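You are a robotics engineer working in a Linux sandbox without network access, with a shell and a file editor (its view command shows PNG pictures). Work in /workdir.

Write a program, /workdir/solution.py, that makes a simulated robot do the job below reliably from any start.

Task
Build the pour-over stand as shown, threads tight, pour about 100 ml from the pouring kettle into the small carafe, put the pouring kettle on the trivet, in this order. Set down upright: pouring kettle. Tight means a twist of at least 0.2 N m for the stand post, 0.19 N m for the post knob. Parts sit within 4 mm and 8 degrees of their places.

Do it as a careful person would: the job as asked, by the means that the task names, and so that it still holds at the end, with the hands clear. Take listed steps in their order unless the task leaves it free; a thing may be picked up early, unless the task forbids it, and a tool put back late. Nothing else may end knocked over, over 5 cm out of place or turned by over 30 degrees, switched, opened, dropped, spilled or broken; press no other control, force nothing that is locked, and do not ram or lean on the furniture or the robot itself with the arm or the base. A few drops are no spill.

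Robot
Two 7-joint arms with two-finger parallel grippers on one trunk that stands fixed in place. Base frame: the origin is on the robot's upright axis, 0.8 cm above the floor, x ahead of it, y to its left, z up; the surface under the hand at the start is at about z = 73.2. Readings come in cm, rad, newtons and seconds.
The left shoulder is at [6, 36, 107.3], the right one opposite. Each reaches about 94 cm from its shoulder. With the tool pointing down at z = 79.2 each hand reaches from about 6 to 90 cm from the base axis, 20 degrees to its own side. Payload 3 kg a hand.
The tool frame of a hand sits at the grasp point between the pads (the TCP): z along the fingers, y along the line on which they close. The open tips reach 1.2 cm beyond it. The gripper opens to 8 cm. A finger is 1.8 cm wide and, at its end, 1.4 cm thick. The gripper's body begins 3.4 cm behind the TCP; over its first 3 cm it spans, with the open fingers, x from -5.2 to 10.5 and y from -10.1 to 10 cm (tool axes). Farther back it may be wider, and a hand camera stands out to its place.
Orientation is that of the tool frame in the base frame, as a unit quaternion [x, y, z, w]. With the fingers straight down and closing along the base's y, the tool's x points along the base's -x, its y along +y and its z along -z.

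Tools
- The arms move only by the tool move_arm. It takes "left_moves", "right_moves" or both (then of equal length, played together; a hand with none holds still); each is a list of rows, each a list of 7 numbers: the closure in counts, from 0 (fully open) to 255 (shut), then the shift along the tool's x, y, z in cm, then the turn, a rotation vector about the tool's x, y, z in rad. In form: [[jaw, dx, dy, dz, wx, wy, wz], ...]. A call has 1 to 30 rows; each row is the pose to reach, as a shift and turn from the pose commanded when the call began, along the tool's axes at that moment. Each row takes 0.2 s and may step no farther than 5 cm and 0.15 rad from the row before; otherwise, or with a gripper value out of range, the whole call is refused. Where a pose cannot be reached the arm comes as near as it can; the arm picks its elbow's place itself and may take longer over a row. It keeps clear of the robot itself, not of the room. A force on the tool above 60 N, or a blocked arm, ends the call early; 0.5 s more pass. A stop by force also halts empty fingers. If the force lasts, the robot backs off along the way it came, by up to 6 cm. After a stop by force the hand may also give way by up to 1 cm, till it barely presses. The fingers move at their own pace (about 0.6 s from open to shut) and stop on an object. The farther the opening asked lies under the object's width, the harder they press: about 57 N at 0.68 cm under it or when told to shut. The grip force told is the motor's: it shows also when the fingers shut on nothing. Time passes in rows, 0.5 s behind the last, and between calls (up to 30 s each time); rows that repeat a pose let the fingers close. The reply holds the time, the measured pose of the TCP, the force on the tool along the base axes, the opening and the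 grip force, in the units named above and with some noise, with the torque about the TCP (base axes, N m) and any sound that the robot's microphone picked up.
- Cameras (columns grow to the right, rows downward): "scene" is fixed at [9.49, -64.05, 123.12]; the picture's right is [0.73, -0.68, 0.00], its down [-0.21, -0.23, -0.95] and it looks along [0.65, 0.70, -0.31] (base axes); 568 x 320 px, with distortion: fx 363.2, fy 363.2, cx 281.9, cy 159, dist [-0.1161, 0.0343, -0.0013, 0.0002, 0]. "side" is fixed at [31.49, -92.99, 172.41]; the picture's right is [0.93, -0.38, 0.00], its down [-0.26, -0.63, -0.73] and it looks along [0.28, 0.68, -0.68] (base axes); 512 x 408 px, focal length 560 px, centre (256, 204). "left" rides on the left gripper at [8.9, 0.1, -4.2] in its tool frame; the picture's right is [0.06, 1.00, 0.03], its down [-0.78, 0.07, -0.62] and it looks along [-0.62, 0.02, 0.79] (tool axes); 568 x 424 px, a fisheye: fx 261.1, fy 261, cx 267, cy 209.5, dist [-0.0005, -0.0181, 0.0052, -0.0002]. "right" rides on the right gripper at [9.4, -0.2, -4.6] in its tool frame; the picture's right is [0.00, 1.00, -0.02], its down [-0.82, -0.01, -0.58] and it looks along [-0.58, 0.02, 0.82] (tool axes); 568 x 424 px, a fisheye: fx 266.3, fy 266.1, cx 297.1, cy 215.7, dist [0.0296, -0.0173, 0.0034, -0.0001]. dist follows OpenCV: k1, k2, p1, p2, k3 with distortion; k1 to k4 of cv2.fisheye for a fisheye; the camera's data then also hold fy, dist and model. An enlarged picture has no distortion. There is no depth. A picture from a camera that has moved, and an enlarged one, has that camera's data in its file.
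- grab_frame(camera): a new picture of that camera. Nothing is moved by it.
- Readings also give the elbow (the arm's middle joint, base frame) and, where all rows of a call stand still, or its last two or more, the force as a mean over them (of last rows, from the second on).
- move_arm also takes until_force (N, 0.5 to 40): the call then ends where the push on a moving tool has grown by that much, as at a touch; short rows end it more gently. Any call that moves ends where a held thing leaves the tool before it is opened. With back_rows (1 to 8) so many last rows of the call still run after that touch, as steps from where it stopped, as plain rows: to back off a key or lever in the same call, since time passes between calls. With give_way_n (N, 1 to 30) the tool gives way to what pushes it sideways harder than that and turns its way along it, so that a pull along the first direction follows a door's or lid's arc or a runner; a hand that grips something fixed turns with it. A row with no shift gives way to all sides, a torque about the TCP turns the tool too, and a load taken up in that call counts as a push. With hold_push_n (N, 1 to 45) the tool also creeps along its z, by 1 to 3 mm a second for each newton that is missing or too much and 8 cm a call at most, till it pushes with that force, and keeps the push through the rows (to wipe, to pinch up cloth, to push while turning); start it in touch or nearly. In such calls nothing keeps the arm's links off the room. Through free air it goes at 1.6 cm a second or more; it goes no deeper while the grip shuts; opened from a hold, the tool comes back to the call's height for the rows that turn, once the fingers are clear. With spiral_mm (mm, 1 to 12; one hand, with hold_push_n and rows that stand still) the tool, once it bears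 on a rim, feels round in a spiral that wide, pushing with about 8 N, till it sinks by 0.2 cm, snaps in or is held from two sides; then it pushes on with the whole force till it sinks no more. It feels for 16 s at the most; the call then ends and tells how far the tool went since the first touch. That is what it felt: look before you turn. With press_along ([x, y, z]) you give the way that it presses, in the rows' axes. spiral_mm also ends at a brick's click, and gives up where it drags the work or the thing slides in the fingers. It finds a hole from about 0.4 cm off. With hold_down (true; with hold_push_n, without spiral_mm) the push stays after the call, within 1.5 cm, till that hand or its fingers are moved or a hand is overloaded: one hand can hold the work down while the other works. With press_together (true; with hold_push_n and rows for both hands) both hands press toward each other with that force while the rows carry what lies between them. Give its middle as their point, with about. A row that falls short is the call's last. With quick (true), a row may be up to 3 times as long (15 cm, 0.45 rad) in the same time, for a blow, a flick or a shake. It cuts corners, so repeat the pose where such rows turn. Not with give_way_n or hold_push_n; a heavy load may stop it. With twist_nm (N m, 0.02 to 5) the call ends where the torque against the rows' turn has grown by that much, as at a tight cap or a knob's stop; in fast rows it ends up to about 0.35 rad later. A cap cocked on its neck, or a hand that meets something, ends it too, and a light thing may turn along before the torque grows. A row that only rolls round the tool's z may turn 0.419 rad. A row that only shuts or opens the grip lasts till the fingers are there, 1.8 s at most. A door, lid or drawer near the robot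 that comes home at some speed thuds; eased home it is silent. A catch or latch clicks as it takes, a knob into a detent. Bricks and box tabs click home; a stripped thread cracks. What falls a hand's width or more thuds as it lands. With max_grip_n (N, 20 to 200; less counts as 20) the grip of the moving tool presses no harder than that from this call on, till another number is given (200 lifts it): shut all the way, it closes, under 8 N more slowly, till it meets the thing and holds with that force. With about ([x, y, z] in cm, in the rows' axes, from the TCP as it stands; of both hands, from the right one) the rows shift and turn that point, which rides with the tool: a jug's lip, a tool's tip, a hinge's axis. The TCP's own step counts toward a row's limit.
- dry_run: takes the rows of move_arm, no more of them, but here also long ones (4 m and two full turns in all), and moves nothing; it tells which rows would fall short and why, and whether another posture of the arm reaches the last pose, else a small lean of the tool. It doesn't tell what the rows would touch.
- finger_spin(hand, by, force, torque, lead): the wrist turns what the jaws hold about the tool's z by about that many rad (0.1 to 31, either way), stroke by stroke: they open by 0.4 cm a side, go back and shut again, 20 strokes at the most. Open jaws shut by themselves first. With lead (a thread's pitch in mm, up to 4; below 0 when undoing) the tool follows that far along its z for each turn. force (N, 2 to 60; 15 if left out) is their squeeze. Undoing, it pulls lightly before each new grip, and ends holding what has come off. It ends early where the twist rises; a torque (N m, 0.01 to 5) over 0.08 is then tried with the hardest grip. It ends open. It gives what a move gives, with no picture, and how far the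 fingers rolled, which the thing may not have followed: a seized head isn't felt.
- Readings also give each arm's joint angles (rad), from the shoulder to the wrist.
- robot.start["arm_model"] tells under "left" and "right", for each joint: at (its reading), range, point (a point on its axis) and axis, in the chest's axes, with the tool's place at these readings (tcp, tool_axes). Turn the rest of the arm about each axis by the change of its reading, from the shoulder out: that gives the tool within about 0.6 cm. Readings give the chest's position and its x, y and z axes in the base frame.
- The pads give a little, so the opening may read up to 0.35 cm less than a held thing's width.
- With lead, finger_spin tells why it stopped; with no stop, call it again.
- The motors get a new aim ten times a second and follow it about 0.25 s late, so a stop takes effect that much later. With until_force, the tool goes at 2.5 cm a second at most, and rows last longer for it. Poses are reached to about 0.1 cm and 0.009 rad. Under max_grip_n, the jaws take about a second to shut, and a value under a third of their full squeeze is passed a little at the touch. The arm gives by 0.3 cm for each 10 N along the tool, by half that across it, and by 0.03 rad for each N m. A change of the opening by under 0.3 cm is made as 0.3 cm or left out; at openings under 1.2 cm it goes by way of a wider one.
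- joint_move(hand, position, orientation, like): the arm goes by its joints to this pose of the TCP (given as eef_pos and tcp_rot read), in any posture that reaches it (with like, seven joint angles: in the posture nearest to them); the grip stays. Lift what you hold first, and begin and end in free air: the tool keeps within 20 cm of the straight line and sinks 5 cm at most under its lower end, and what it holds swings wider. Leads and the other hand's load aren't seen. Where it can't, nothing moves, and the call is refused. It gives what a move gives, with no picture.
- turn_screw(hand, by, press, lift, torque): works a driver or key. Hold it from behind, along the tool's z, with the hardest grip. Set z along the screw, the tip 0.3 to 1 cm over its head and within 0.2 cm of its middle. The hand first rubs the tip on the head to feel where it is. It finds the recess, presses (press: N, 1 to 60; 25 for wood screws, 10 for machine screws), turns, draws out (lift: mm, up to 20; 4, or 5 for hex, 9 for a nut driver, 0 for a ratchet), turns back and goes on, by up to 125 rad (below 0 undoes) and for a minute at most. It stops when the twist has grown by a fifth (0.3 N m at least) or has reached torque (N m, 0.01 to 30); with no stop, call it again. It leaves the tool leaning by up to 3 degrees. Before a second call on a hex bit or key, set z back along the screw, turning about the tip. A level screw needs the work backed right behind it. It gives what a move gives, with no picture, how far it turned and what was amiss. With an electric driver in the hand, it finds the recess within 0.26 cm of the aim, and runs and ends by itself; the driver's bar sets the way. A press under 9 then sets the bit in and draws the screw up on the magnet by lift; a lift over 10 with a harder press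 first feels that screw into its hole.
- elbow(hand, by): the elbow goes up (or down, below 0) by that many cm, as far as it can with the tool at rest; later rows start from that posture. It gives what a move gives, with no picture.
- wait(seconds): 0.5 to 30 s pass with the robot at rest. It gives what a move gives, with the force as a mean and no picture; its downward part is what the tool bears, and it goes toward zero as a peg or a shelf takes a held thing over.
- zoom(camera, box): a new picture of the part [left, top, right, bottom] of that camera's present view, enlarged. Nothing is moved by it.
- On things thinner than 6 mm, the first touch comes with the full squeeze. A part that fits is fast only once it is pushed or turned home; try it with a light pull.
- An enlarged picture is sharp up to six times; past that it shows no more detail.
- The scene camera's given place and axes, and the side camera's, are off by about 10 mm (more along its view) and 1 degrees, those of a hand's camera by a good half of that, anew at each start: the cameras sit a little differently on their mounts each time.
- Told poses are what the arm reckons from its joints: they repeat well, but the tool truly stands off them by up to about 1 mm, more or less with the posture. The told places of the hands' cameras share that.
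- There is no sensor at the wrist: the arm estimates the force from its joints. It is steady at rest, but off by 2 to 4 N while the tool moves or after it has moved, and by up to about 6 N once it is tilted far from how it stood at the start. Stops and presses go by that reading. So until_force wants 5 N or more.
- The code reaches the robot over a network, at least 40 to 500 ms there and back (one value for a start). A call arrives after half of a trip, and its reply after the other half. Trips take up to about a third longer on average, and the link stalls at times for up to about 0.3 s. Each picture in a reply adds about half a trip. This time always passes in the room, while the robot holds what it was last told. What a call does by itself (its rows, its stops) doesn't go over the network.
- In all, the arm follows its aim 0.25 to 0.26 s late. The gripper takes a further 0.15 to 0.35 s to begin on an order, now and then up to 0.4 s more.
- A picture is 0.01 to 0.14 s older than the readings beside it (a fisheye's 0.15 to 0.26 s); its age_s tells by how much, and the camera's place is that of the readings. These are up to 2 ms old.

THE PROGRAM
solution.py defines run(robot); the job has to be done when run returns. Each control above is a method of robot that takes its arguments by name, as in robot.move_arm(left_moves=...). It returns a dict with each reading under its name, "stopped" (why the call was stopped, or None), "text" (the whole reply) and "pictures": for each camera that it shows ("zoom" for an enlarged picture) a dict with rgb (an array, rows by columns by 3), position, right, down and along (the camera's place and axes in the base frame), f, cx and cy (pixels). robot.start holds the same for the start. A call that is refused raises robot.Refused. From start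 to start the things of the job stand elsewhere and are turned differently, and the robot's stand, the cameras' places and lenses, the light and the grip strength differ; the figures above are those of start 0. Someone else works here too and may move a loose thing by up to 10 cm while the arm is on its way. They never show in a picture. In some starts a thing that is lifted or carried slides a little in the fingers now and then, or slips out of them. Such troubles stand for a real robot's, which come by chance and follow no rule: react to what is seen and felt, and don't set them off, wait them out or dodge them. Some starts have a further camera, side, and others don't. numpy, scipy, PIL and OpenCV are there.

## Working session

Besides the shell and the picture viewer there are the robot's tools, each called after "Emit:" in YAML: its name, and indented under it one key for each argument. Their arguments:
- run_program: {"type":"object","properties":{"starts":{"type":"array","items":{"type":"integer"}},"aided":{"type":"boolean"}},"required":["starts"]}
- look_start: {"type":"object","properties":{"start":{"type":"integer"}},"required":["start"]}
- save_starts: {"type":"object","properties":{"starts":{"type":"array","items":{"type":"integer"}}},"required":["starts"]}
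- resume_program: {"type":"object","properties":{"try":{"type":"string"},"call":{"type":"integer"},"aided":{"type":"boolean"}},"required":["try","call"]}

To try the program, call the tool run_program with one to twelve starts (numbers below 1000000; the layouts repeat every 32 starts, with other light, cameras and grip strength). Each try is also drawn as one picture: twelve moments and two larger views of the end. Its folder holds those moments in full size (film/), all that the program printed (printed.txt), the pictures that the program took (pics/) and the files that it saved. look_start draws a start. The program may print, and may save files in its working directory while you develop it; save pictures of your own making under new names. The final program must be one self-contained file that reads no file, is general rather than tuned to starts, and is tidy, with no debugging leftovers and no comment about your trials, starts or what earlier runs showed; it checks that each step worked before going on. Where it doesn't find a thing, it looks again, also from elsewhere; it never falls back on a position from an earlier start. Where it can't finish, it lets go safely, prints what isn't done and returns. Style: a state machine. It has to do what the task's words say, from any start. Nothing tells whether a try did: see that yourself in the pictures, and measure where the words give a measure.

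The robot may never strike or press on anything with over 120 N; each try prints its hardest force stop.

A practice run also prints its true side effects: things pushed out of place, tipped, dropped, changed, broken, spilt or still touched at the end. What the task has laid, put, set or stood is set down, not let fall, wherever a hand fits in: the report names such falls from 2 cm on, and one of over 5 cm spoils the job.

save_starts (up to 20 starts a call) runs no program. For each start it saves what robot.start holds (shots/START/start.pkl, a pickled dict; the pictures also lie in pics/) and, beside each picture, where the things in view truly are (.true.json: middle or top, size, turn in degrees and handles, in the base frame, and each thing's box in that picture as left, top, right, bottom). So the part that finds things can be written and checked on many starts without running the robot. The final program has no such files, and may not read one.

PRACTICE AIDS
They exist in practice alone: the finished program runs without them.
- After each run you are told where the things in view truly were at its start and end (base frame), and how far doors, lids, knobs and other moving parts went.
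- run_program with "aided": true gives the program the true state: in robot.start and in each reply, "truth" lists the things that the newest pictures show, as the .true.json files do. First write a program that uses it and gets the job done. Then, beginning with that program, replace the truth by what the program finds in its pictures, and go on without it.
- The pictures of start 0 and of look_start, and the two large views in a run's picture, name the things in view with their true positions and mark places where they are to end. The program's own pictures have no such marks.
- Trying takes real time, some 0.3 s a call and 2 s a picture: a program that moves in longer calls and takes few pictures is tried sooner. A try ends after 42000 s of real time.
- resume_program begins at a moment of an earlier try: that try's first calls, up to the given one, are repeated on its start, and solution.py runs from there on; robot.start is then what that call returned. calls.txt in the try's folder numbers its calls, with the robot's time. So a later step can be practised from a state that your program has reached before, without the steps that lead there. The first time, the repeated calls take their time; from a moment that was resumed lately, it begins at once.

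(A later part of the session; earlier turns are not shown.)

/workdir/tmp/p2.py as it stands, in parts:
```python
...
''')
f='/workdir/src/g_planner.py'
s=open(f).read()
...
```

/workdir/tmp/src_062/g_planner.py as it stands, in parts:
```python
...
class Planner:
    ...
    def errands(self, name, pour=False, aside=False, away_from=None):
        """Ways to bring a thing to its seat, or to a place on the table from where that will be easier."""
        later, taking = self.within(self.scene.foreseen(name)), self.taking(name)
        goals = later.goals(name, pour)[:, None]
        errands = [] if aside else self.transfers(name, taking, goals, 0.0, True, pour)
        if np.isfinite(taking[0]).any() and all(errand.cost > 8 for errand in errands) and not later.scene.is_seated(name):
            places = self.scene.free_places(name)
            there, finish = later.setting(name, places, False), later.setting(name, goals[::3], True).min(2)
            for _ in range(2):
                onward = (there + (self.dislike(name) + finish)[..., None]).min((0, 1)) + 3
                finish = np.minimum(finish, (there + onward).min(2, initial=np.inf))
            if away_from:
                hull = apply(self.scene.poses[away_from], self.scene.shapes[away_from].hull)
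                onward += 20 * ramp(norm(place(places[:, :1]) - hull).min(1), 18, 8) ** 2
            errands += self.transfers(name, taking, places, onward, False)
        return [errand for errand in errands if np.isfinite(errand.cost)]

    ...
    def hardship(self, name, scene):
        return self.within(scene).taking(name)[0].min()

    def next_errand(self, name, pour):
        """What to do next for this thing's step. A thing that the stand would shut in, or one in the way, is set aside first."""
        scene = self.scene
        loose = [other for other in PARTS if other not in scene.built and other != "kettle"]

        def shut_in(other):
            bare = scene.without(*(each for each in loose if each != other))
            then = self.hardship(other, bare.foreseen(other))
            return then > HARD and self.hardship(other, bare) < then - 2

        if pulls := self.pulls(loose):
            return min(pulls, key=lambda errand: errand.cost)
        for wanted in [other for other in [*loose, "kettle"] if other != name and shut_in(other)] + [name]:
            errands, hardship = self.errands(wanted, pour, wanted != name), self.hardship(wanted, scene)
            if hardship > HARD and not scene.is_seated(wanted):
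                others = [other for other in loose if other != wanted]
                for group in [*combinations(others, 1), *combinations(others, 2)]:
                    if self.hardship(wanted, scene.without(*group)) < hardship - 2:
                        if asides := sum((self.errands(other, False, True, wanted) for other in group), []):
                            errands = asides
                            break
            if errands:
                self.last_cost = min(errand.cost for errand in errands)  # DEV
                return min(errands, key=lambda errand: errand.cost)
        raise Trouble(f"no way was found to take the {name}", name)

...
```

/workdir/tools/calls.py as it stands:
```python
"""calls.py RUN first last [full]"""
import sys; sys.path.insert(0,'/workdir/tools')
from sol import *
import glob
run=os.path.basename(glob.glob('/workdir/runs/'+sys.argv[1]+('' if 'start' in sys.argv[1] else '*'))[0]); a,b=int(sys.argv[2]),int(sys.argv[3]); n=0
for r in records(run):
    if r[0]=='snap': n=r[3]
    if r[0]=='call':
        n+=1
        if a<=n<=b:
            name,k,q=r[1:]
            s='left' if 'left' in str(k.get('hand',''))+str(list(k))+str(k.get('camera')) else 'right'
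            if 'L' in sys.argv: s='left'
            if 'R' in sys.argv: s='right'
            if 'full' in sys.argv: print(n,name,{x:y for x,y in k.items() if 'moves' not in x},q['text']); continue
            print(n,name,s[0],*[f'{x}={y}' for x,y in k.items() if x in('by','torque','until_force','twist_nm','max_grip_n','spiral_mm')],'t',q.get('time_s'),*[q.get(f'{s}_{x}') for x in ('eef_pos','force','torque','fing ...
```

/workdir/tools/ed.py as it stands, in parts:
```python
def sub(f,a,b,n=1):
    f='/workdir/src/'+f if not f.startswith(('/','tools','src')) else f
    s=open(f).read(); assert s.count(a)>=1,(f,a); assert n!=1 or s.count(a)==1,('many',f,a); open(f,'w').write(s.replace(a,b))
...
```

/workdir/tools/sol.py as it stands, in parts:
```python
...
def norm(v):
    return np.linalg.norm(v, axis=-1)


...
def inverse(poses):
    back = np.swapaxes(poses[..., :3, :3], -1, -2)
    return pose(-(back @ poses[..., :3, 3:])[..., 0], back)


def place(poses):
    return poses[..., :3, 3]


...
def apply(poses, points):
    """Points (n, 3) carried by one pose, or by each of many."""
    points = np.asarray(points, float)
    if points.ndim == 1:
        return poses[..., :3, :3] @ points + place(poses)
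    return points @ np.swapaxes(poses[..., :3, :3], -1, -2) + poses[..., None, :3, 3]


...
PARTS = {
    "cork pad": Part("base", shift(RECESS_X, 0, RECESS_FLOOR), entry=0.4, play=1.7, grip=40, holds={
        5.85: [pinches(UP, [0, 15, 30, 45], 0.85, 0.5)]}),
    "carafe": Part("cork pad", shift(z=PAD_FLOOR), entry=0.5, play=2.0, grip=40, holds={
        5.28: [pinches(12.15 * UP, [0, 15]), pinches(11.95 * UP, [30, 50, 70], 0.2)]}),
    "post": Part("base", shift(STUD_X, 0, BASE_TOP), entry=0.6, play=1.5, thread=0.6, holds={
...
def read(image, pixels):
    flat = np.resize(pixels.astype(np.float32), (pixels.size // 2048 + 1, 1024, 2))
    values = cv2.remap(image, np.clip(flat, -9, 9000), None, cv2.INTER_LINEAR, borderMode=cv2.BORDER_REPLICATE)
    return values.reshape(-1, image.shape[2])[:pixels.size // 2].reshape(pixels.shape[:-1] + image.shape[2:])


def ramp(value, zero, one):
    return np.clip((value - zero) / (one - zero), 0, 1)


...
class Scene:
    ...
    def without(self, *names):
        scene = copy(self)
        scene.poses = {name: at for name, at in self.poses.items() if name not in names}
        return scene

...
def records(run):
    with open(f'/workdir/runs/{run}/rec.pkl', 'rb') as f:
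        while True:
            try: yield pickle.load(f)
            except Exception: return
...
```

```bash
cd /workdir && head -16 runs/066_start173/log.txt | cut -c1-150; cd tools; python calls.py 066_start173 156 161 L; cd ..; grep -n -B10 -A3 "Trouble in SEAT" runs/065_start175/log.txt | cut -c1-150;  grep -n -B6 -A3 "Trouble in CARRY" runs/065_start177/log.txt | cut -c1-150; cat tools/sim.py
```

```text
RECOVER ['post'] left  call 155 t 235.2 cpu 1 cost 0.0
SEARCH ['post'] left via call 159 t 244.3 cpu 1 cost 0.0
    search p1 post merit=[1.46 0.62 0.58]
SEARCH ['post'] left via call 167 t 253.6 cpu 4 cost 0.8
PLAN ['post'] left via call 167 t 253.6 cpu 4 cost 0.8
PICK ['post'] left  call 167 t 253.6 cpu 6 cost 1.6
    around p3 knob like=0.87
    measure p4 post by=[ 0.03  0.01 -0.  ] like=1.39 err=[ 0.01 -0.05 -0.13]
    measure p5 post by=[ 0.   -0.01 -0.  ] like=1.4 err=[ 0.01 -0.06 -0.13]
LIFT ['post'] left  call 177 t 270.5 cpu 7 cost 1.6
    hold p6 post by=[0.   0.   0.04] rot=[ 0.08 -0.1   0.01] like=1.44 err=[-0.04  0.   -0.16]
CARRY ['post'] left  call 179 t 272.9 cpu 7 cost 1.6
AIM ['post'] left  call 181 t 276.3 cpu 7 cost 0.8
    hold p7 post by=[-0.    0.    0.03] rot=[ 0.01 -0.02  0.01] like=1.38 err=[ 0.04  0.01 -0.16]
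    around p9 knob like=0.84
    measure p10 base by=[-0.02 -0.05 -0.  ] like=1.35 err=[-0.02 -0.09 -0.18]
156 move_arm l t 236.9 [64.12, 20.45, 93.41] [-0.9, -0.9, -3.4] [0.03, -0.05, -0.12] 0.9 
157 move_arm l until_force=6 t 239.9 [64.16, 20.44, 92.19] [-0.7, -0.8, -0.2] [0.06, -0.11, 0.08] 0.9 stopped in row 11 (left hand): the force
158 move_arm l max_grip_n=200 t 241.1 [64.16, 20.43, 92.19] [-0.7, -0.9, 0.1] [0.05, -0.11, 0.08] 3.62 
159 move_arm l t 244.3 [64.15, 20.43, 99.19] [-1.8, -0.1, -0.3] [0.06, -0.35, -0.06] 3.62 
160 move_arm l max_grip_n=200 t 245.7 [64.15, 20.43, 99.19] [-1.7, -0.1, -0.2] [0.07, -0.34, -0.06] 7.97 
161 joint_move l t 247.7 [53.27, 23.64, 115.21] [-0.2, 0.4, -0.9] [-0.04, -0.07, -0.14] 7.97 
47-    hold p37 carafe by=[ 0.01  0.   -0.01] rot=[ 0.   -0.24  0.05] like=1.92 err=[ 0.07 -0.03  0.32]
48-    aim p37 miss=[-0.06 -0.04]
49-    hold p38 carafe by=[ 0.01  0.   -0.  ] rot=[ 0.   -0.02  0.04] like=1.86 err=[0.13 0.06 0.27]
50-    aim p38 miss=[-0.07  0.11]
51-    hold p39 carafe by=[ 0.  0. -0.] rot=[ 0.   -0.01  0.02] like=1.87 err=[0.06 0.06 0.3 ]
52-    aim p39 miss=[ 0.07 -0.05]
53-SEAT ['carafe'] left  call 92 t 144.0 cpu 27 cost 0.9
54-    hold p40 carafe by=[-0.  0. -0.] rot=[ 0.01 -0.47  0.08] like=1.82 err=[0.14 0.04 0.29]
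55-    seat p40 high=0.47
56-    spiral p40 high=0.45
57:Trouble in SEAT: the carafe did not come to rest in its place
58-RECOVER ['carafe'] left  call 95 t 165.7 cpu 27 cost 0.9
59-SEARCH ['carafe'] left  call 96 t 168.1 cpu 27 cost 0.9
60-PLAN ['carafe'] left  call 96 t 168.1 cpu 27 cost 0.9
279-    measure p153 kettle by=[0.14 0.02 0.  ] like=1.02 err=[ 0.16  0.03 -0.24]
280-    measure p154 kettle by=[ 0.06 -0.03  0.  ] like=1.05 err=[ 0.22  0.   -0.24]
281-LIFT ['water'] right  call 461 t 937.2 cpu 56 cost 3.6
282-    hold p155 kettle by=[-0.01  0.   -0.07] rot=[-0.13 -0.62  0.46] like=1.24 err=[ 0.23 -0.01 -0.1 ]
283-CARRY ['water'] right  call 463 t 939.4 cpu 56 cost 3.6
284-    ! move_arm  stopped in row 11 (right hand): the held thing left the tool; the commanded pose is now the measured one {}
285:Trouble in CARRY: the right hand did not arrive: stopped in row 11 (right hand): the held thing left the tool; the commanded pose is now the measu
286-RECOVER ['water'] right  call 464 t 943.5 cpu 56 cost 3.6
287-SEARCH ['water'] right  call 465 t 945.0 cpu 56 cost 3.6
288-    search p157 kettle merit=[1.26 1.03 0.98]
"""sim.py [starts]: runs the state machine on kinematics alone (no vision), from surveyed scenes"""
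from rl import *
SC={s:f'034:{s}' for s in (0,1,2,3,4,5,6,7,9,11,12)}; SC.update({14:'035:14',15:'035:15',10:'028',8:'036:8',13:'036:13'}); SC.update({s:f'059:{s}' for s in range(16,22)})
def mock(job,out):
    def swing(h,a,q): h.t+=abs(q-h.q).max()*3+.5; h.q,h.tool=q.copy(),h.chain.forward(q[None])[0][0]
    def follow(h,way,pace,**o):
        if 'until_force' in o and h.held: way=[shift(z=0.7)@way[-1]]
        a=h.tool
        for b in way:
            far,ang=apart(a,b)
            for s in np.linspace(0,1,int(far/2+ang/.1)+2)[1:]:
                q,sl=h.chain.track(h.q[None],blend(a,b,s)[None])
                if sl[0]<0: out.append(f'[SLACK {job.state.name} {sl[0]:.2f}]')
                h.q=q[0]
            a=b
        h.tool=a.copy()
    def grip(h,o,f=200): h.gap=o if o else (job.width if h is job.hand else 0)
    Hand.swing,Hand.follow,Hand.grip=swing,follow,grip
    Hand.stay=lambda h,n,**o:None; Hand.look=lambda h,p=None:None
    def stroke(t,p,n,y): h=job.hand; h.follow([h.tool@turn(z=(1.3*len(job.todo)%4-h.wound())/2)],1); return True
    job.stroke=stroke; Hand.roll=lambda *a:None; Hand.reading=lambda h,n:h.reply.get(f"{h.side}_{n}")
    for h in job.hands: h.t=0
    job.measure=job.measure_hold=job.check_surroundings=job.square_arm=lambda *a:0
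    job.check=job.step_done
    def pour():
        hand,helper,scene=job.hand,job.helper,job.scene; helper.grip(8)
        job.travel(helper,*job.planner.level_view(helper,yaw_of(job.goal))); out.append('view%.1f'%getattr(job.planner,'last_cost',0))
        job.tip(MOST_TILT); r=job.planner.arm_room(hand,hand.q[None])[0]
        if r<1.5: out.append('[ARMS %.1f]'%r)
        job.tip(0.); return job.step_done()
    job.pour=pour
def simulate(job,first='cork pad'):
    out=[]; mock(job,out); job.todo=list(STEPS)[list(STEPS).index(first):]; job.scene=job.planner.scene=job.scene.foreseen(first.replace('water','kettle')); job.troubles=0; job.stops=None; t=time.process_time()
    while job.state is not State.END:
        st=job.state
        try: job.state=getattr(job,st.name.lower())()
        except Trouble as e: out.append(f'TROUBLE {st.name}: {e}'); break
        if st is State.PLAN and job.state is State.PICK: out.append('%s:%s%s%.1f'%(job.name[:4],job.hand.side[0].upper(),'v'*(job.stops is not None),getattr(job.planner,'last_cost',0)))
        if st is State.SCREW and job.name=='knob': T=inverse(job.scene.seat('brass arm'))@job.helper.tool; out.append('stop%.1f@%.0f/%.0f/%.0f'%(job.planner.last_cost,*np.degrees([np.arctan2(T[1,2],T[0,2]),-np.arcsin(T[2,2]),np.arcsin(T[2,1])])))
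    return ' '.join(out)+' | swing %.0f cpu %.0f'%(sum(h.t for h in job.hands),time.process_time()-t)
def crossed(s):
    """things of layout i with the robot's stance of layout j"""
    i,j=(list(map(int,s.split('/')))*2)[:2]
    job=job_at(SC[i],state='PLAN')
    if i!=j:
        M=job_at(SC[j],state='PLAN').scene.poses['room']@inverse(job.scene.poses['room']); sc=job.scene
        sc.poses={n:M@at for n,at in sc.poses.items()}; sc.clutter=apply(M,sc.clutter); D.job=job
    return job
if __name__=='__main__':
    from multiprocessing import Pool
    first=[a for a in sys.argv[1:] if not a[0].isdigit()]
    def one(s): return f'{s} '+simulate(crossed(s),*first)
    with Pool(2) as p:
        for l in p.imap(one,[v for v in sys.argv[1:] if v[0].isdigit()] or list(map(str,sorted(SC)))): print(l,flush=True)
```

```bash
cd /workdir/tools; python calls.py 065_start177 460 465 R; sed -n 288,300p ../runs/065_start177/log.txt | cut -c1-150; cat > slips.py <<'EOF'
import sys; sys.path.insert(0,'/workdir/tools')
from sol import *
import glob
for d in sorted(glob.glob('/workdir/runs/0[56]*')):
    run=os.path.basename(d)
    if not os.path.exists(d+'/log.txt') or 'left the' not in open(d+'/log.txt').read() or not os.path.exists(d+'/rec.pkl'): continue
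    for r in records(run):
        if r[0]=='snap': s=r[2]
        if r[0]=='call' and 'left the tool' in (r[3].get('stopped') or ''):
            j=s['job']; h=s['hands'][s['hand']][0]
            print(run,j['name'],s['state'],r[1],'width',j['width'],'gap',h['gap'],'tilt %.0f'%np.degrees(np.arccos(-h['tool'][2,2])))
EOF
python slips.py
```

```text
460 move_arm r until_force=8 t 935.5 [76.15, -9.8, 80.54] [0.5, 0.7, 1.9] [-0.2, -0.1, 0.07] 3.85 
461 move_arm r max_grip_n=200.0 t 937.2 [76.16, -9.81, 80.55] [0.0, 0.4, 2.9] [-0.19, -0.12, 0.08] 1.98 
462 move_arm r t 939.4 [76.17, -9.8, 82.48] [0.2, 2.6, -3.9] [-0.26, -0.22, -0.02] 1.98 
463 zoom r t None None None None None 
464 move_arm r t 943.5 [74.02, -10.67, 94.05] [0.8, 2.3, 1.0] [-0.23, 0.08, 0.11] 0.0 stopped in row 11 (right hand): the held
465 move_arm r max_grip_n=200 t 945.0 [74.03, -10.66, 94.06] [0.8, 2.6, 1.1] [-0.25, 0.06, 0.1] 3.89 
    search p157 kettle merit=[1.26 1.03 0.98]
SEARCH ['water'] right  call 473 t 956.6 cpu 58 cost 0.8
PLAN ['water'] right  call 473 t 956.6 cpu 58 cost 0.8
PICK ['water'] right via call 473 t 956.6 cpu 61 cost 8.1
    around p158 kettle like=0.99
    measure p160 kettle by=[ 0.23 -0.36 -0.  ] like=0.94 err=[ 0.37 -0.16 -0.54]
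    measure p161 kettle by=[ 0.02 -0.02  0.  ] like=0.92 err=[ 0.38 -0.18 -0.54]
LIFT ['water'] right via call 483 t 979.0 cpu 61 cost 8.1
    hold p162 kettle by=[-0.07 -0.01 -0.38] rot=[0.04 1.32 0.85] like=1.28 err=[ 0.26 -0.02 -0.18]
CARRY ['water'] right via call 485 t 981.1 cpu 62 cost 8.1
AIM ['water'] right via call 488 t 999.9 cpu 62 cost 8.1
    hold p163 kettle by=[0.24 0.   0.47] rot=[ 0.08 -0.04 -0.68] like=1.21 err=[ 0.06  0.29 -0.22]
    hold p166 kettle by=[ 0.02  0.   -0.03] rot=[ 0.03 -0.06 -0.49] like=1.3 err=[ 0.14  0.24 -0.18]
050_start2 cork pad CARRY joint_move width 5.85 gap 5.8 tilt 15
050_start7 knob AIM move_arm width 2.65 gap 2.51 tilt 44
051_start42 post LIFT move_arm width 2.1 gap 2.05 tilt 2
052_start70 cork pad AIM move_arm width 5.85 gap 5.82 tilt 0
052_start72 brass arm LIFT move_arm width 2.55 gap 2.55 tilt 0
057_start103 brass arm LIFT move_arm width 2.55 gap 2.55 tilt 26
057_start109 knob CARRY joint_move width 2.65 gap 2.54 tilt 0
057_start109 kettle CARRY move_arm width 2.0 gap 1.95 tilt 66
059_start129 cork pad SEAT move_arm width 5.85 gap 5.85 tilt 15
060_start48 knob CARRY joint_move width 2.65 gap 2.6 tilt 15
060_start53 brass arm LIFT move_arm width 2.55 gap 2.57 tilt 0
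060_start85 brass arm CARRY joint_move width 2.55 gap 2.56 tilt 0
062_start53 knob LIFT move_arm width 2.65 gap 2.67 tilt 0
063_start162 carafe CARRY joint_move width 5.28 gap 5.32 tilt 0
063_start169 kettle CARRY move_arm width 2.0 gap 1.94 tilt 47
064_start169 kettle PARK move_arm width 2.0 gap 3.94 tilt 22
065_start173 carafe LIFT move_arm width 5.28 gap 5.28 tilt 15
065_start176 carafe CARRY joint_move width 5.28 gap 5.28 tilt 30
065_start177 kettle CARRY move_arm width 2.0 gap 1.98 tilt 47
```

```bash
cd /workdir; cd tools && python sim.py > ../tmp/sim_before.txt; cd .. && PYTHONPATH=tools python - <<'EOF'
from ed import *
sub('g_planner.py','''            if away_from:
''','''            onward += 2 * ramp((inverse(self.scene.poses["room"]) @ places[:, 0])[:, 0, 3], 13, 4)  # off the table's edge
            if away_from:
''')
EOF
python tools/build.py dev bad=9; sed -i "s|'v'\*(job.stops is not None),getattr|'' if job.stops is None else 'v(%.0f)'%(inverse(job.scene.poses['room'])@job.stops[0])[0,3],getattr|" tools/sim.py; cd tools; python sim.py > ../tmp/sim_after.txt; cat ../tmp/sim_after.txt | sed 's/stop[^ ]* //; s/| swing.*//' | cut -c1-230; grep -c TROUBLE ../tmp/sim_before.txt
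```

```text
2161 lines
Still running in the background as job /tmp/bash_jobs.1000/4fd2e6af3b87 (pid 16146).
```

```bash
cat /tmp/bash_jobs.1000/4fd2e6af3b87/stdout /tmp/bash_jobs.1000/4fd2e6af3b87/stderr; echo; grep -o "^[0-9]* \|post:[^ ]*" /workdir/tmp/sim_before.txt | tr '\n' ' '
```

```text
2161 lines
0 cork:R2.5 cara:R2.0 post:Rv(16)8.2 post:L1.6 bras:L1.7 knob:L2.1 drip:L1.7 kett:R3.2 view3.2 
1 cork:L2.4 cara:L2.4 post:Lv(21)8.4 post:L1.7 bras:L1.7 knob:L2.1 drip:L1.7 kett:R3.2 view3.2 
2 cara:Rv(17)7.1 cork:L5.4 cara:R1.6 post:Rv(13)20.5 post:Rv(17)8.2 post:R1.7 bras:L1.9 knob:L2.1 drip:L1.7 kett:R3.7 view3.7 
3 cork:L4.0 cara:L1.6 post:Lv(30)18.6 post:Lv(16)10.7 post:L1.6 bras:L1.7 knob:L2.1 drip:L1.8 kett:L3.6 view3.6 
4 base:Lv(20)0.0 cork:R2.4 cara:L2.0 drip:Lv(6)8.0 post:Lv(19)9.4 post:L1.8 bras:L1.9 knob:L2.6 drip:L1.7 kett:R3.2 view3.2 
5 cork:L2.1 cara:L2.1 drip:Rv(31)6.7 post:Lv(10)12.4 post:L1.7 bras:L1.7 knob:L2.1 drip:R1.8 kett:R3.3 view3.3 
6 cork:R2.2 cara:L2.3 post:Lv(13)15.3 post:Lv(17)8.6 post:L1.8 bras:L1.8 knob:L6.2 drip:L1.7 kett:R7.6 view7.6 
7 cork:L2.0 cara:L1.6 drip:Lv(9)7.9 post:Lv(26)24.3 post:Lv(4)13.6 post:L1.9 bras:R2.8 knob:Lv(6)12.3 knob:L2.1 drip:R1.7 kett:R3.9 view3.9 
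8 cork:R2.2 cara:R1.6 post:Rv(31)11.8 post:R1.6 bras:R1.6 knob:R2.1 drip:R2.1 kett:R3.3 view3.3 
9 cork:R2.0 cara:R1.9 post:Rv(22)8.6 post:R1.9 bras:R1.6 knob:R2.1 drip:R1.9 kett:R6.0 view6.0 
10 cork:L1.8 cara:L1.5 post:Lv(8)11.5 post:L1.7 bras:L1.7 knob:L2.1 drip:L1.8 kett:R3.2 view3.2 
11 knob:Lv(21)8.3 cork:L2.4 cara:L1.8 post:Lv(6)15.4 post:L1.6 bras:L1.7 knob:L2.4 drip:L1.8 kett:R3.2 view3.2 
12 cork:L3.6 cara:R1.7 post:Lv(11)12.3 post:L1.7 bras:L1.6 drip:Lv(8)7.4 knob:Lv(20)7.7 knob:L2.1 drip:L1.7 kett:R3.6 view3.6 
13 cork:L3.0 cara:L2.0 post:Lv(21)8.8 post:L1.7 bras:L1.7 drip:Lv(21)7.1 drip:Lv(21)6.7 drip:Lv(21)6.7 drip:Lv(21)6.7 drip:Lv(21)6.7 drip:Lv(21)6.7 drip:Lv(21)6.7 drip:Lv(21)6.7 drip:Lv(21)6.7 drip:Lv(21)6.7 drip:Lv(21)6.7 drip:Lv
14 cork:R1.8 cara:L2.0 post:Lv(13)13.6 post:L1.9 bras:L2.0 knob:L2.5 drip:L1.7 kett:R3.7 view3.7 
15 cork:L2.4 cara:L3.0 post:Lv(18)15.3 post:L1.7 bras:L1.7 knob:L2.2 drip:L1.7 kett:R3.2 view3.2 
16 base:Rv(20)0.0 cork:R2.1 cara:L2.6 post:Lv(10)11.2 post:R3.0 bras:R2.0 knob:Lv(8)9.0 knob:R2.5 drip:L1.7 kett:R5.1 view5.1 
17 cork:L1.9 cara:L1.6 post:Lv(16)8.3 post:L1.7 bras:L1.6 knob:L2.2 drip:L1.7 kett:Lv(19)8.6 kett:L3.9 view3.9 
18 cork:L2.7 cara:L1.6 post:Lv(16)8.7 post:L1.6 bras:L2.5 knob:L2.1 drip:L1.7 kett:R3.9 view3.9 
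19 cork:L2.1 cara:L1.6 post:Lv(8)10.0 post:L1.7 bras:L1.7 knob:Lv(19)10.3 knob:L2.2 drip:L1.7 kett:R4.3 view4.3 
20 cork:R3.7 cara:R1.9 post:Lv(19)8.5 post:R1.9 bras:R3.0 knob:R2.1 drip:R1.7 kett:R3.1 view3.1 
21 cork:R1.8 cara:L3.1 post:Rv(24)8.4 post:R1.7 bras:R1.9 knob:Lv(7)10.1 knob:R2.4 drip:R1.7 kett:R3.2 view3.2 
0

0  post:Rv8.1 post:R1.6 1  post:Lv8.4 post:L1.6 2  post:Rv20.4 post:Rv8.0 post:R1.7 3  post:Lv18.6 post:Lv10.4 post:L1.6 4  post:Lv9.1 post:L1.8 5  post:Lv11.3 post:L1.7 6  post:Lv15.3 post:Rv8.4 post:L1.7 7  post:Lv24.3 post:Lv11.6 post:L1.9 8  post:Rv11.6 post:R1.7 9  post:Rv8.2 post:R1.6 10  post:Lv10.5 post:L1.7 11  post:Lv13.9 post:L1.6 12  post:Lv11.8 post:R1.6 13  post:Lv8.7 post:L1.7 14  post:Lv13.5 post:L1.9 15  post:Lv14.5 post:L1.7 16  post:Lv9.2 post:R1.8 17  post:Lv8.1 post:L1.6 18  post:Lv8.6 post:L1.6 19  post:Lv8.9 post:L1.7 20  post:Lv8.1 post:R1.6 21  post:Lv8.2 post:R1.8 
```

```bash
cd /workdir && PYTHONPATH=tools python - <<'EOF'
from ed import *
sub('g_planner.py','''            if away_from:
                hull = apply(self.scene.poses[away_from], self.scene.shapes[away_from].hull)
                onward += 20 * ramp(norm(place(places[:, :1]) - hull).min(1), 18, 8) ** 2
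''','''            if away_from:
                onward += self.hindrance(name, places[:, 0], away_from)
''')
sub('g_planner.py','''    def next_errand(self, name, pour):''','''    def hindrance(self, name, places, wanted):
        """The cost of setting a thing aside in each of these poses, for the one that is wanted."""
        scene = self.scene.without()
        hull = apply(scene.poses[wanted], scene.shapes[wanted].hull)
        cost = 20 * ramp(norm(place(places)[:, None] - hull).min(1), 18, 8) ** 2
        cost[norm(place(places) - place(scene.poses[name])) < 4] = np.inf
        if wanted in PARTS and name in ("carafe", "dripper"):
            for i, scene.poses[name] in enumerate(places):
                cost[i] += min(self.hardship(wanted, scene), 25)
        return cost

    def next_errand(self, name, pour):''')
EOF
sed -i 's/            for i, scene.poses\[name\] in enumerate(places):/            for i, at in enumerate(places):\n                scene.poses[name] = at/' src/g_planner.py
python tools/build.py dev bad=9; cd tools; python sim.py 13 2 4 5 7 12 | sed 's/stop[^ ]* //' | cut -c1-300
```

```text
2172 lines
13 cork:L3.0 cara:L2.0 post:Lv(21)8.8 post:L1.7 bras:L1.7 drip:Lv(6)11.3 knob:Lv(21)10.2 knob:L2.3 drip:L1.7 kett:Rv(16)7.9 kett:R3.2 view3.2 | swing 183 cpu 33
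2 cara:Rv(17)10.9 cork:L5.4 cara:R1.6 post:Rv(13)20.5 post:Rv(17)8.2 post:R1.7 bras:L1.9 knob:L2.1 drip:L1.7 kett:R3.7 view3.7 | swing 155 cpu 44
4 base:Lv(20)0.0 cork:R2.4 cara:L2.0 drip:Lv(6)10.5 post:Lv(19)9.4 post:L1.8 bras:L1.9 knob:L2.6 drip:L1.7 kett:R3.2 view3.2 | swing 153 cpu 27
5 cork:L2.1 cara:L2.1 drip:Rv(31)9.6 post:Lv(10)12.4 post:L1.7 bras:L1.7 knob:L2.1 drip:R1.8 kett:R3.3 view3.3 | swing 149 cpu 35
7 cork:L2.0 cara:L1.6 drip:Lv(9)16.0 post:Lv(26)24.3 post:Lv(4)13.6 post:L1.9 bras:R2.8 knob:Lv(6)12.3 knob:L2.1 drip:R1.7 kett:R3.9 view3.9 | swing 171 cpu 44
12 cork:L3.6 cara:R1.7 post:Lv(11)12.3 post:L1.7 bras:L1.6 drip:Lv(8)8.9 knob:Lv(20)7.7 knob:L2.1 drip:L1.7 kett:R3.6 view3.6 | swing 175 cpu 31
```

```bash
cd /workdir && PYTHONPATH=tools python - <<'EOF'
from ed import *
sub('g_planner.py','''            onward += 2 * ramp((inverse(self.scene.poses["room"]) @ places[:, 0])[:, 0, 3], 13, 4)  # off the table's edge
''','''            from_edge = (inverse(self.scene.poses["room"]) @ places[:, 0])[:, 0, 3]
            onward += 2 * ramp(abs(from_edge - 17), 4, 13)
''')
EOF
python tools/build.py dev bad=9; awk 'length>120 && !/# DEV/ {print FILENAME":"FNR":"$0}' src/[a-h]_*.py | sed 's|src/||; s|_[a-z]*.py||'
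```

```text
2173 lines
c:38:        "leaflet": Wire([[(0, -21, 0.2), (0, 21, 0.2)], [(0, 21, 0.2), (14, 21, 26.4)], [(0, -21, 0.2), (14, -21, 26.4)],
c:43:        "cork pad": Shape((lathe([(0, 0), (3, 0), (3, 1), (2.95, 1.4), (2.8, 1.4), (2.6, PAD_FLOOR), (0, PAD_FLOOR)]), WARM),
c:45:        "carafe": Shape((lathe([(0, 0), (2.5, 0), (3.28, 1.3), (3.33, 2.5), (3.34, 4.6), (3.0, 5.8), (2.47, 7.4), (2.02, 9),
c:52:                           (lathe([(1.3, ARM_TOP), (1.3, HUB_TOP), (0.62, HUB_TOP), (0.56, 0)], sides=32), WARM), fine=0.15),
c:53:        "knob": Shape((lathe([(0, 0), (1.39, 0), (1.39, 1.35), (1.18, 1.72), (0.6, 1.86), (0, 1.9)], sides=32), BLACK), fine=0.1),
d:119:        strips = points + along * np.array([-2, 0, 2])[:, None, None, None] * blur * pixel + across * offsets[:, None, None]
d:144:                         ramp(light, -0.05, -0.3) * ramp(red - table[1], -0.05, 0.05) * ramp(yellow / table[2], 0.25, 0.45),
d:159:        seen[seen] = ~shape.hides(apply(back, points[seen] + 0.7 * unit(picture.eye - points[seen])), apply(back, picture.eye))
d:222:                score += picture.edginess(points[seen] + offsets[:, None], tangents[seen], 0.3) @ weight[seen] / weight[seen].sum()
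d:311:            source = self.level(round(point[2]))[channel, max(i, 0):i if i < 0 else None, max(j, 0):j if j < 0 else None]
d:334:            if len(found) < count and all(norm(self.grid[i, j] - p) > 2 or abs(wrap(yaws[k] - y)) > 0.6 for p, y in found):
d:351:        under, over, floor = (read(colours, picture.project(points)) for points in (arcs - 0.11 * UP, arcs + 0.11 * UP, disc))
e:11:    ticks = [np.linspace(a + radius, b - radius, int((b - a - 2 * radius) / (1.3 * radius) + 1.9)) for a, b in zip(low, high)]
e:15:FINGER = np.concatenate([filled((-0.9, 0, -0.9), (0.9, 1.43, 1.2), 0.5), filled((-1.05, 1.0, -3.4), (1.05, 2.55, -1.0), 0.75)])
e:19:HAND_BULK = np.array([(0, 0, -26, 5.5), (0, 0, -20, 5.5), (0, 0, -14, 5.5), (0, 0, -7, 5), (0, -6, -7, 4.7), (0, 6, -7, 4.7),
e:68:        change = (across @ np.linalg.solve(jacobian @ across + damping * np.eye(6), error - jacobian @ drift) + drift)[..., 0]
e:69:        return change * np.minimum(1, 0.5 / (norm(change)[:, None] + 1e-9)), norm(error[:, :3, 0]) * 100 + norm(error[:, 3:, 0]) * 10
e:84:        seeds = np.array([(0, 0.2, 0, 1.8, 0, 1.2, 0.7), (0, 0.2, 0, 1.8, 0, 1.2, -2.2), (0.3, 0.4, 0, 1.9, -1.7, 1.0, 0.7),
e:85:                          (0.3, 0.4, 0, 1.9, -1.7, 1.0, -2.2), (-0.3, 0.4, 0, 1.9, 1.7, 1.0, 0.7), (-0.3, 0.4, 0, 1.9, 1.7, 1.0, -2.2)])
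e:164:        """Goes by the joints from one posture to another; a long or refused move is halved, a short refused one goes by rows."""
e:181:        return self.play(shift(z=-lift) @ turn(z=np.r_[0, np.linspace(0, angle, int(abs(angle) / step) + 2)]), **options)
e:186:        return np.sign(chain.axes[6] @ chain.tool[:3, 2]) * (self.q[6] - (chain.low[6] + chain.high[6]) / 2) + STROKE / 2
f:86:        return (norm(foot[:, None, :2] - self.clutter[:, :2]).min(initial=9) > 1 and self.clearance(hull[None], 0, [name])[0] > 1.5
f:148:            pivot, swing = np.meshgrid(np.arange(-1.2, 1.2, 0.07), [0] if PARTS[name].round else np.linspace(-0.4, 0.4, 11))
f:150:            starts = likeliest(shape, tool @ holds, np.mgrid[-2:2:0.3, 0:1, -2:2:0.3].reshape(3, -1).T @ tool[:3, :3].T, [picture], 8)
f:152:            starts = [*shift(z=[0, -0.35, -0.7, -1.1, 0.4]) @ tool @ hold, *tool @ turn(y=[-0.25, -0.1, 0.1, 0.25]) @ hold,
f:154:        poses = [fit(shape, start, [picture], (0.1, 0.03, 0.2, 0.01, 0.04, 0.03), (), tool, (0.3, 0.15, 0.08)) for start in starts]
f:155:        merit = [(self.likeness(name, at, [picture], ()) or 0) * (1 - 0.03 * min(np.sqrt(k), 3)) for k, at in enumerate(poses)]
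f:164:            likeness = self.likeness(name, self.refit(name, self.poses[name], showing, hiding, (0.5, 0.25)), showing, hiding)
f:189:            starts += [*likeliest(shape, starts[0] @ turn(z=swing) @ turn(y=droop), np.outer(np.arange(0, 3, 0.4), UP), pictures, 5)]
f:212:        """Finds the base near a point at about the table's height, then the table's corner and the leaflet behind the base."""
f:217:            poses = [fit(self.shapes[name], at, pictures, (3, 3, name == "base", 0, 0, 0.15), reaches=(1.8, 0.9, 0.5, 0.3))
f:226:            return Sweep(pictures, near - span, near + span, near[2], 0.8, 1.1).find(self.shapes[name], np.eye(4), yaws, 4)
f:240:            self.poses[name] = fit(self.shapes[name], self.poses[name], pictures, (1, 1, 0, 0, 0, 0.03), reaches=(1, 0.5))
g:51:            room[some] = np.minimum(room[some], self.scene.clearance(apply(tools[some], balls[:, :3]), balls[:, 3], but))
g:97:                    slack, arm_room = np.minimum(slack, its_slack), np.minimum(arm_room, self.arm_room(hand, then, alone))
g:113:        """Costs and postures (grasps, poses, tries) of taking a thing up from these poses, or of setting it down there."""
g:121:        """The kettle's poses at this tilt, with the spout's tip near the dripper's middle and the spout 1 cm off its rim."""
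g:137:        high = [shift(z=self.scene.table + CARRY_HEIGHT - (end @ inverse(grasps[s]))[:, 2, 3]) @ end for end in (first, last)]
g:163:                           self.load_room("kettle", loads[:len(way) - 4 * pour]).min(), self.arm_room(hand, q[i], True).min(),
g:178:        cost, postures = map(np.array, zip(*(self.handle(hand, name, poses, PARTS[name].grasps, False) for hand in self.hands)))
g:205:                total, i, goal, _ = self.level_ways(hand, postures[g, t, k], np.tile(at, (len(g), 1, 1)), part.grasps[g],
g:212:            errands.append(Errand(total, name, hand, grasp, part.widths[g], postures[g, t, k], None if final else places[goal]))
g:220:        if np.isfinite(taking[0]).any() and all(errand.cost > 8 for errand in errands) and not later.scene.is_seated(name):
g:234:        """Where the arms would hardly reach over the built stand: ways to draw the bare base nearer, or to make room for that."""
g:240:        steps = apply(turn(z=askew), unit(way)) * np.minimum((norm(way) - FARTHEST_STUD + 1) / np.cos(askew), 4.4)[:, None]
g:243:        best = np.argmax(sum(np.minimum(scene.clearance(hulls, 0, ["base", *but]), 1) for but in ((), loose)) - 0.2 * abs(askew))
g:268:        """What to do next for this thing's step. A thing that the stand would shut in, or one in the way, is set aside first."""
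g:304:            room = [self.arm_room(hand, hand.q + (postures[possible] - hand.q) * share) for share in (0.3, 0.5, 0.7, 0.85)]
g:330:        return Planner(self.scene, self.hands, coming[2:]).viewpoint(hand, middle, [27, 36], [17, 25], (), self.scene.built[:3])
g:346:        cost += (strain(swept + 1, 1) + abs(bearing - 1.77) + 0.5 * abs(roll))[:, None] + self.detour(hand, cost, postures)
h:17:State = Enum("State", "CALIBRATE SURVEY SEARCH PLAN PICK PULL LIFT CARRY AIM SEAT SCREW POUR RELEASE CHECK RECOVER LET_GO PARK END")
h:80:                own += [hand.look(apply(hand.tool, [(1, y - 3.5, -3.6), (1, y + 3.5, -3.6), (1, y, 2.2)])) for y in sides]
h:102:            base = max(scene.poses["base"] @ all_round(2), key=lambda at: scene.likeness("base", at, pictures[1::2], ()) or 0)
h:110:        """Looks for the first of the lost things from more and more places, and for others that it may have pushed away."""
h:203:            cost, _, goal, way = self.planner.level_ways(hand, hand.q[None], (hand.tool @ hand.hold)[None], grasp[None], goals, pour)
h:250:            if part.thread and norm(aside := self.off_goal() * [1, 1, 0]) > 0.5:  # the feeling has tilted or dragged the stand
h:294:            most = max(to_go - 2.1, 0.22) if name == "post" and to_go > 0.3 else STROKE  # a tight post may take the base along
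h:332:        at = scene.poses[name] = fit(scene.shapes[name], scene.poses[name], [picture], freedom, covers, scene.poses[name])
h:366:            looks = (looks + 1) % 4 if 0 < self.poured < WANTED_ML + 18 else 0  # the water runs on for a while after each step
h:396:        if self.troubles > 1 and hand.tool[2, 3] < scene.table + 20 and self.planner.hand_room(hand.tool[None], hand.gap)[0] < 1:
h:429:        """Lowers the held thing till it bears: where it was just taken, on a free place, or else on what is under it."""
h:453:        posture = np.array([0.55 * other.outward * other.chain.axes[0, 2], -0.5, 0, 1.8, 0, 1.7, np.clip(other.q[6], -2, 0.5)])
h:458:        """Turns what the fingers hold clockwise, with a push that keeps the base at its yaw. It is tight if it withstands
h:475:        """Brings the brass arm's ring to right over the carafe: onward by the tight knob, or back by a nudge of the other hand."""
h:479:            poses = [fit(scene.shapes["brass arm"], at, pictures, (0.15, 0.15, 0.1, 0.005, 0.01, 0.1), covers, at, (0.4, 0.2, 0.1))
h:489:                self.helper.follow([seat @ turn(z=min(-yaw, 0.06)) @ inverse(seat) @ self.helper.tool], 0.05, until_force=12)
h:492:        """Draws the ring back over the carafe by the dripper in it, if setting that in has pushed the brass arm the loosening way."""
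h:518:        return self.scene.solids(name) + ([(self.scene.shapes[held], self.pose_of(held))] if held not in (None, name) else [])
h:525:            poses = [scene.refit(name, scene.poses[name], [picture], covers, wide + (0.8, 0.4, 0.2, 0.12)) for wide in ((), (2, 1.2))]
h:549:        """Sees how the thing sits in the fingers, and notes a change beyond the leeway. Gives the angle by which it has turned."""
```

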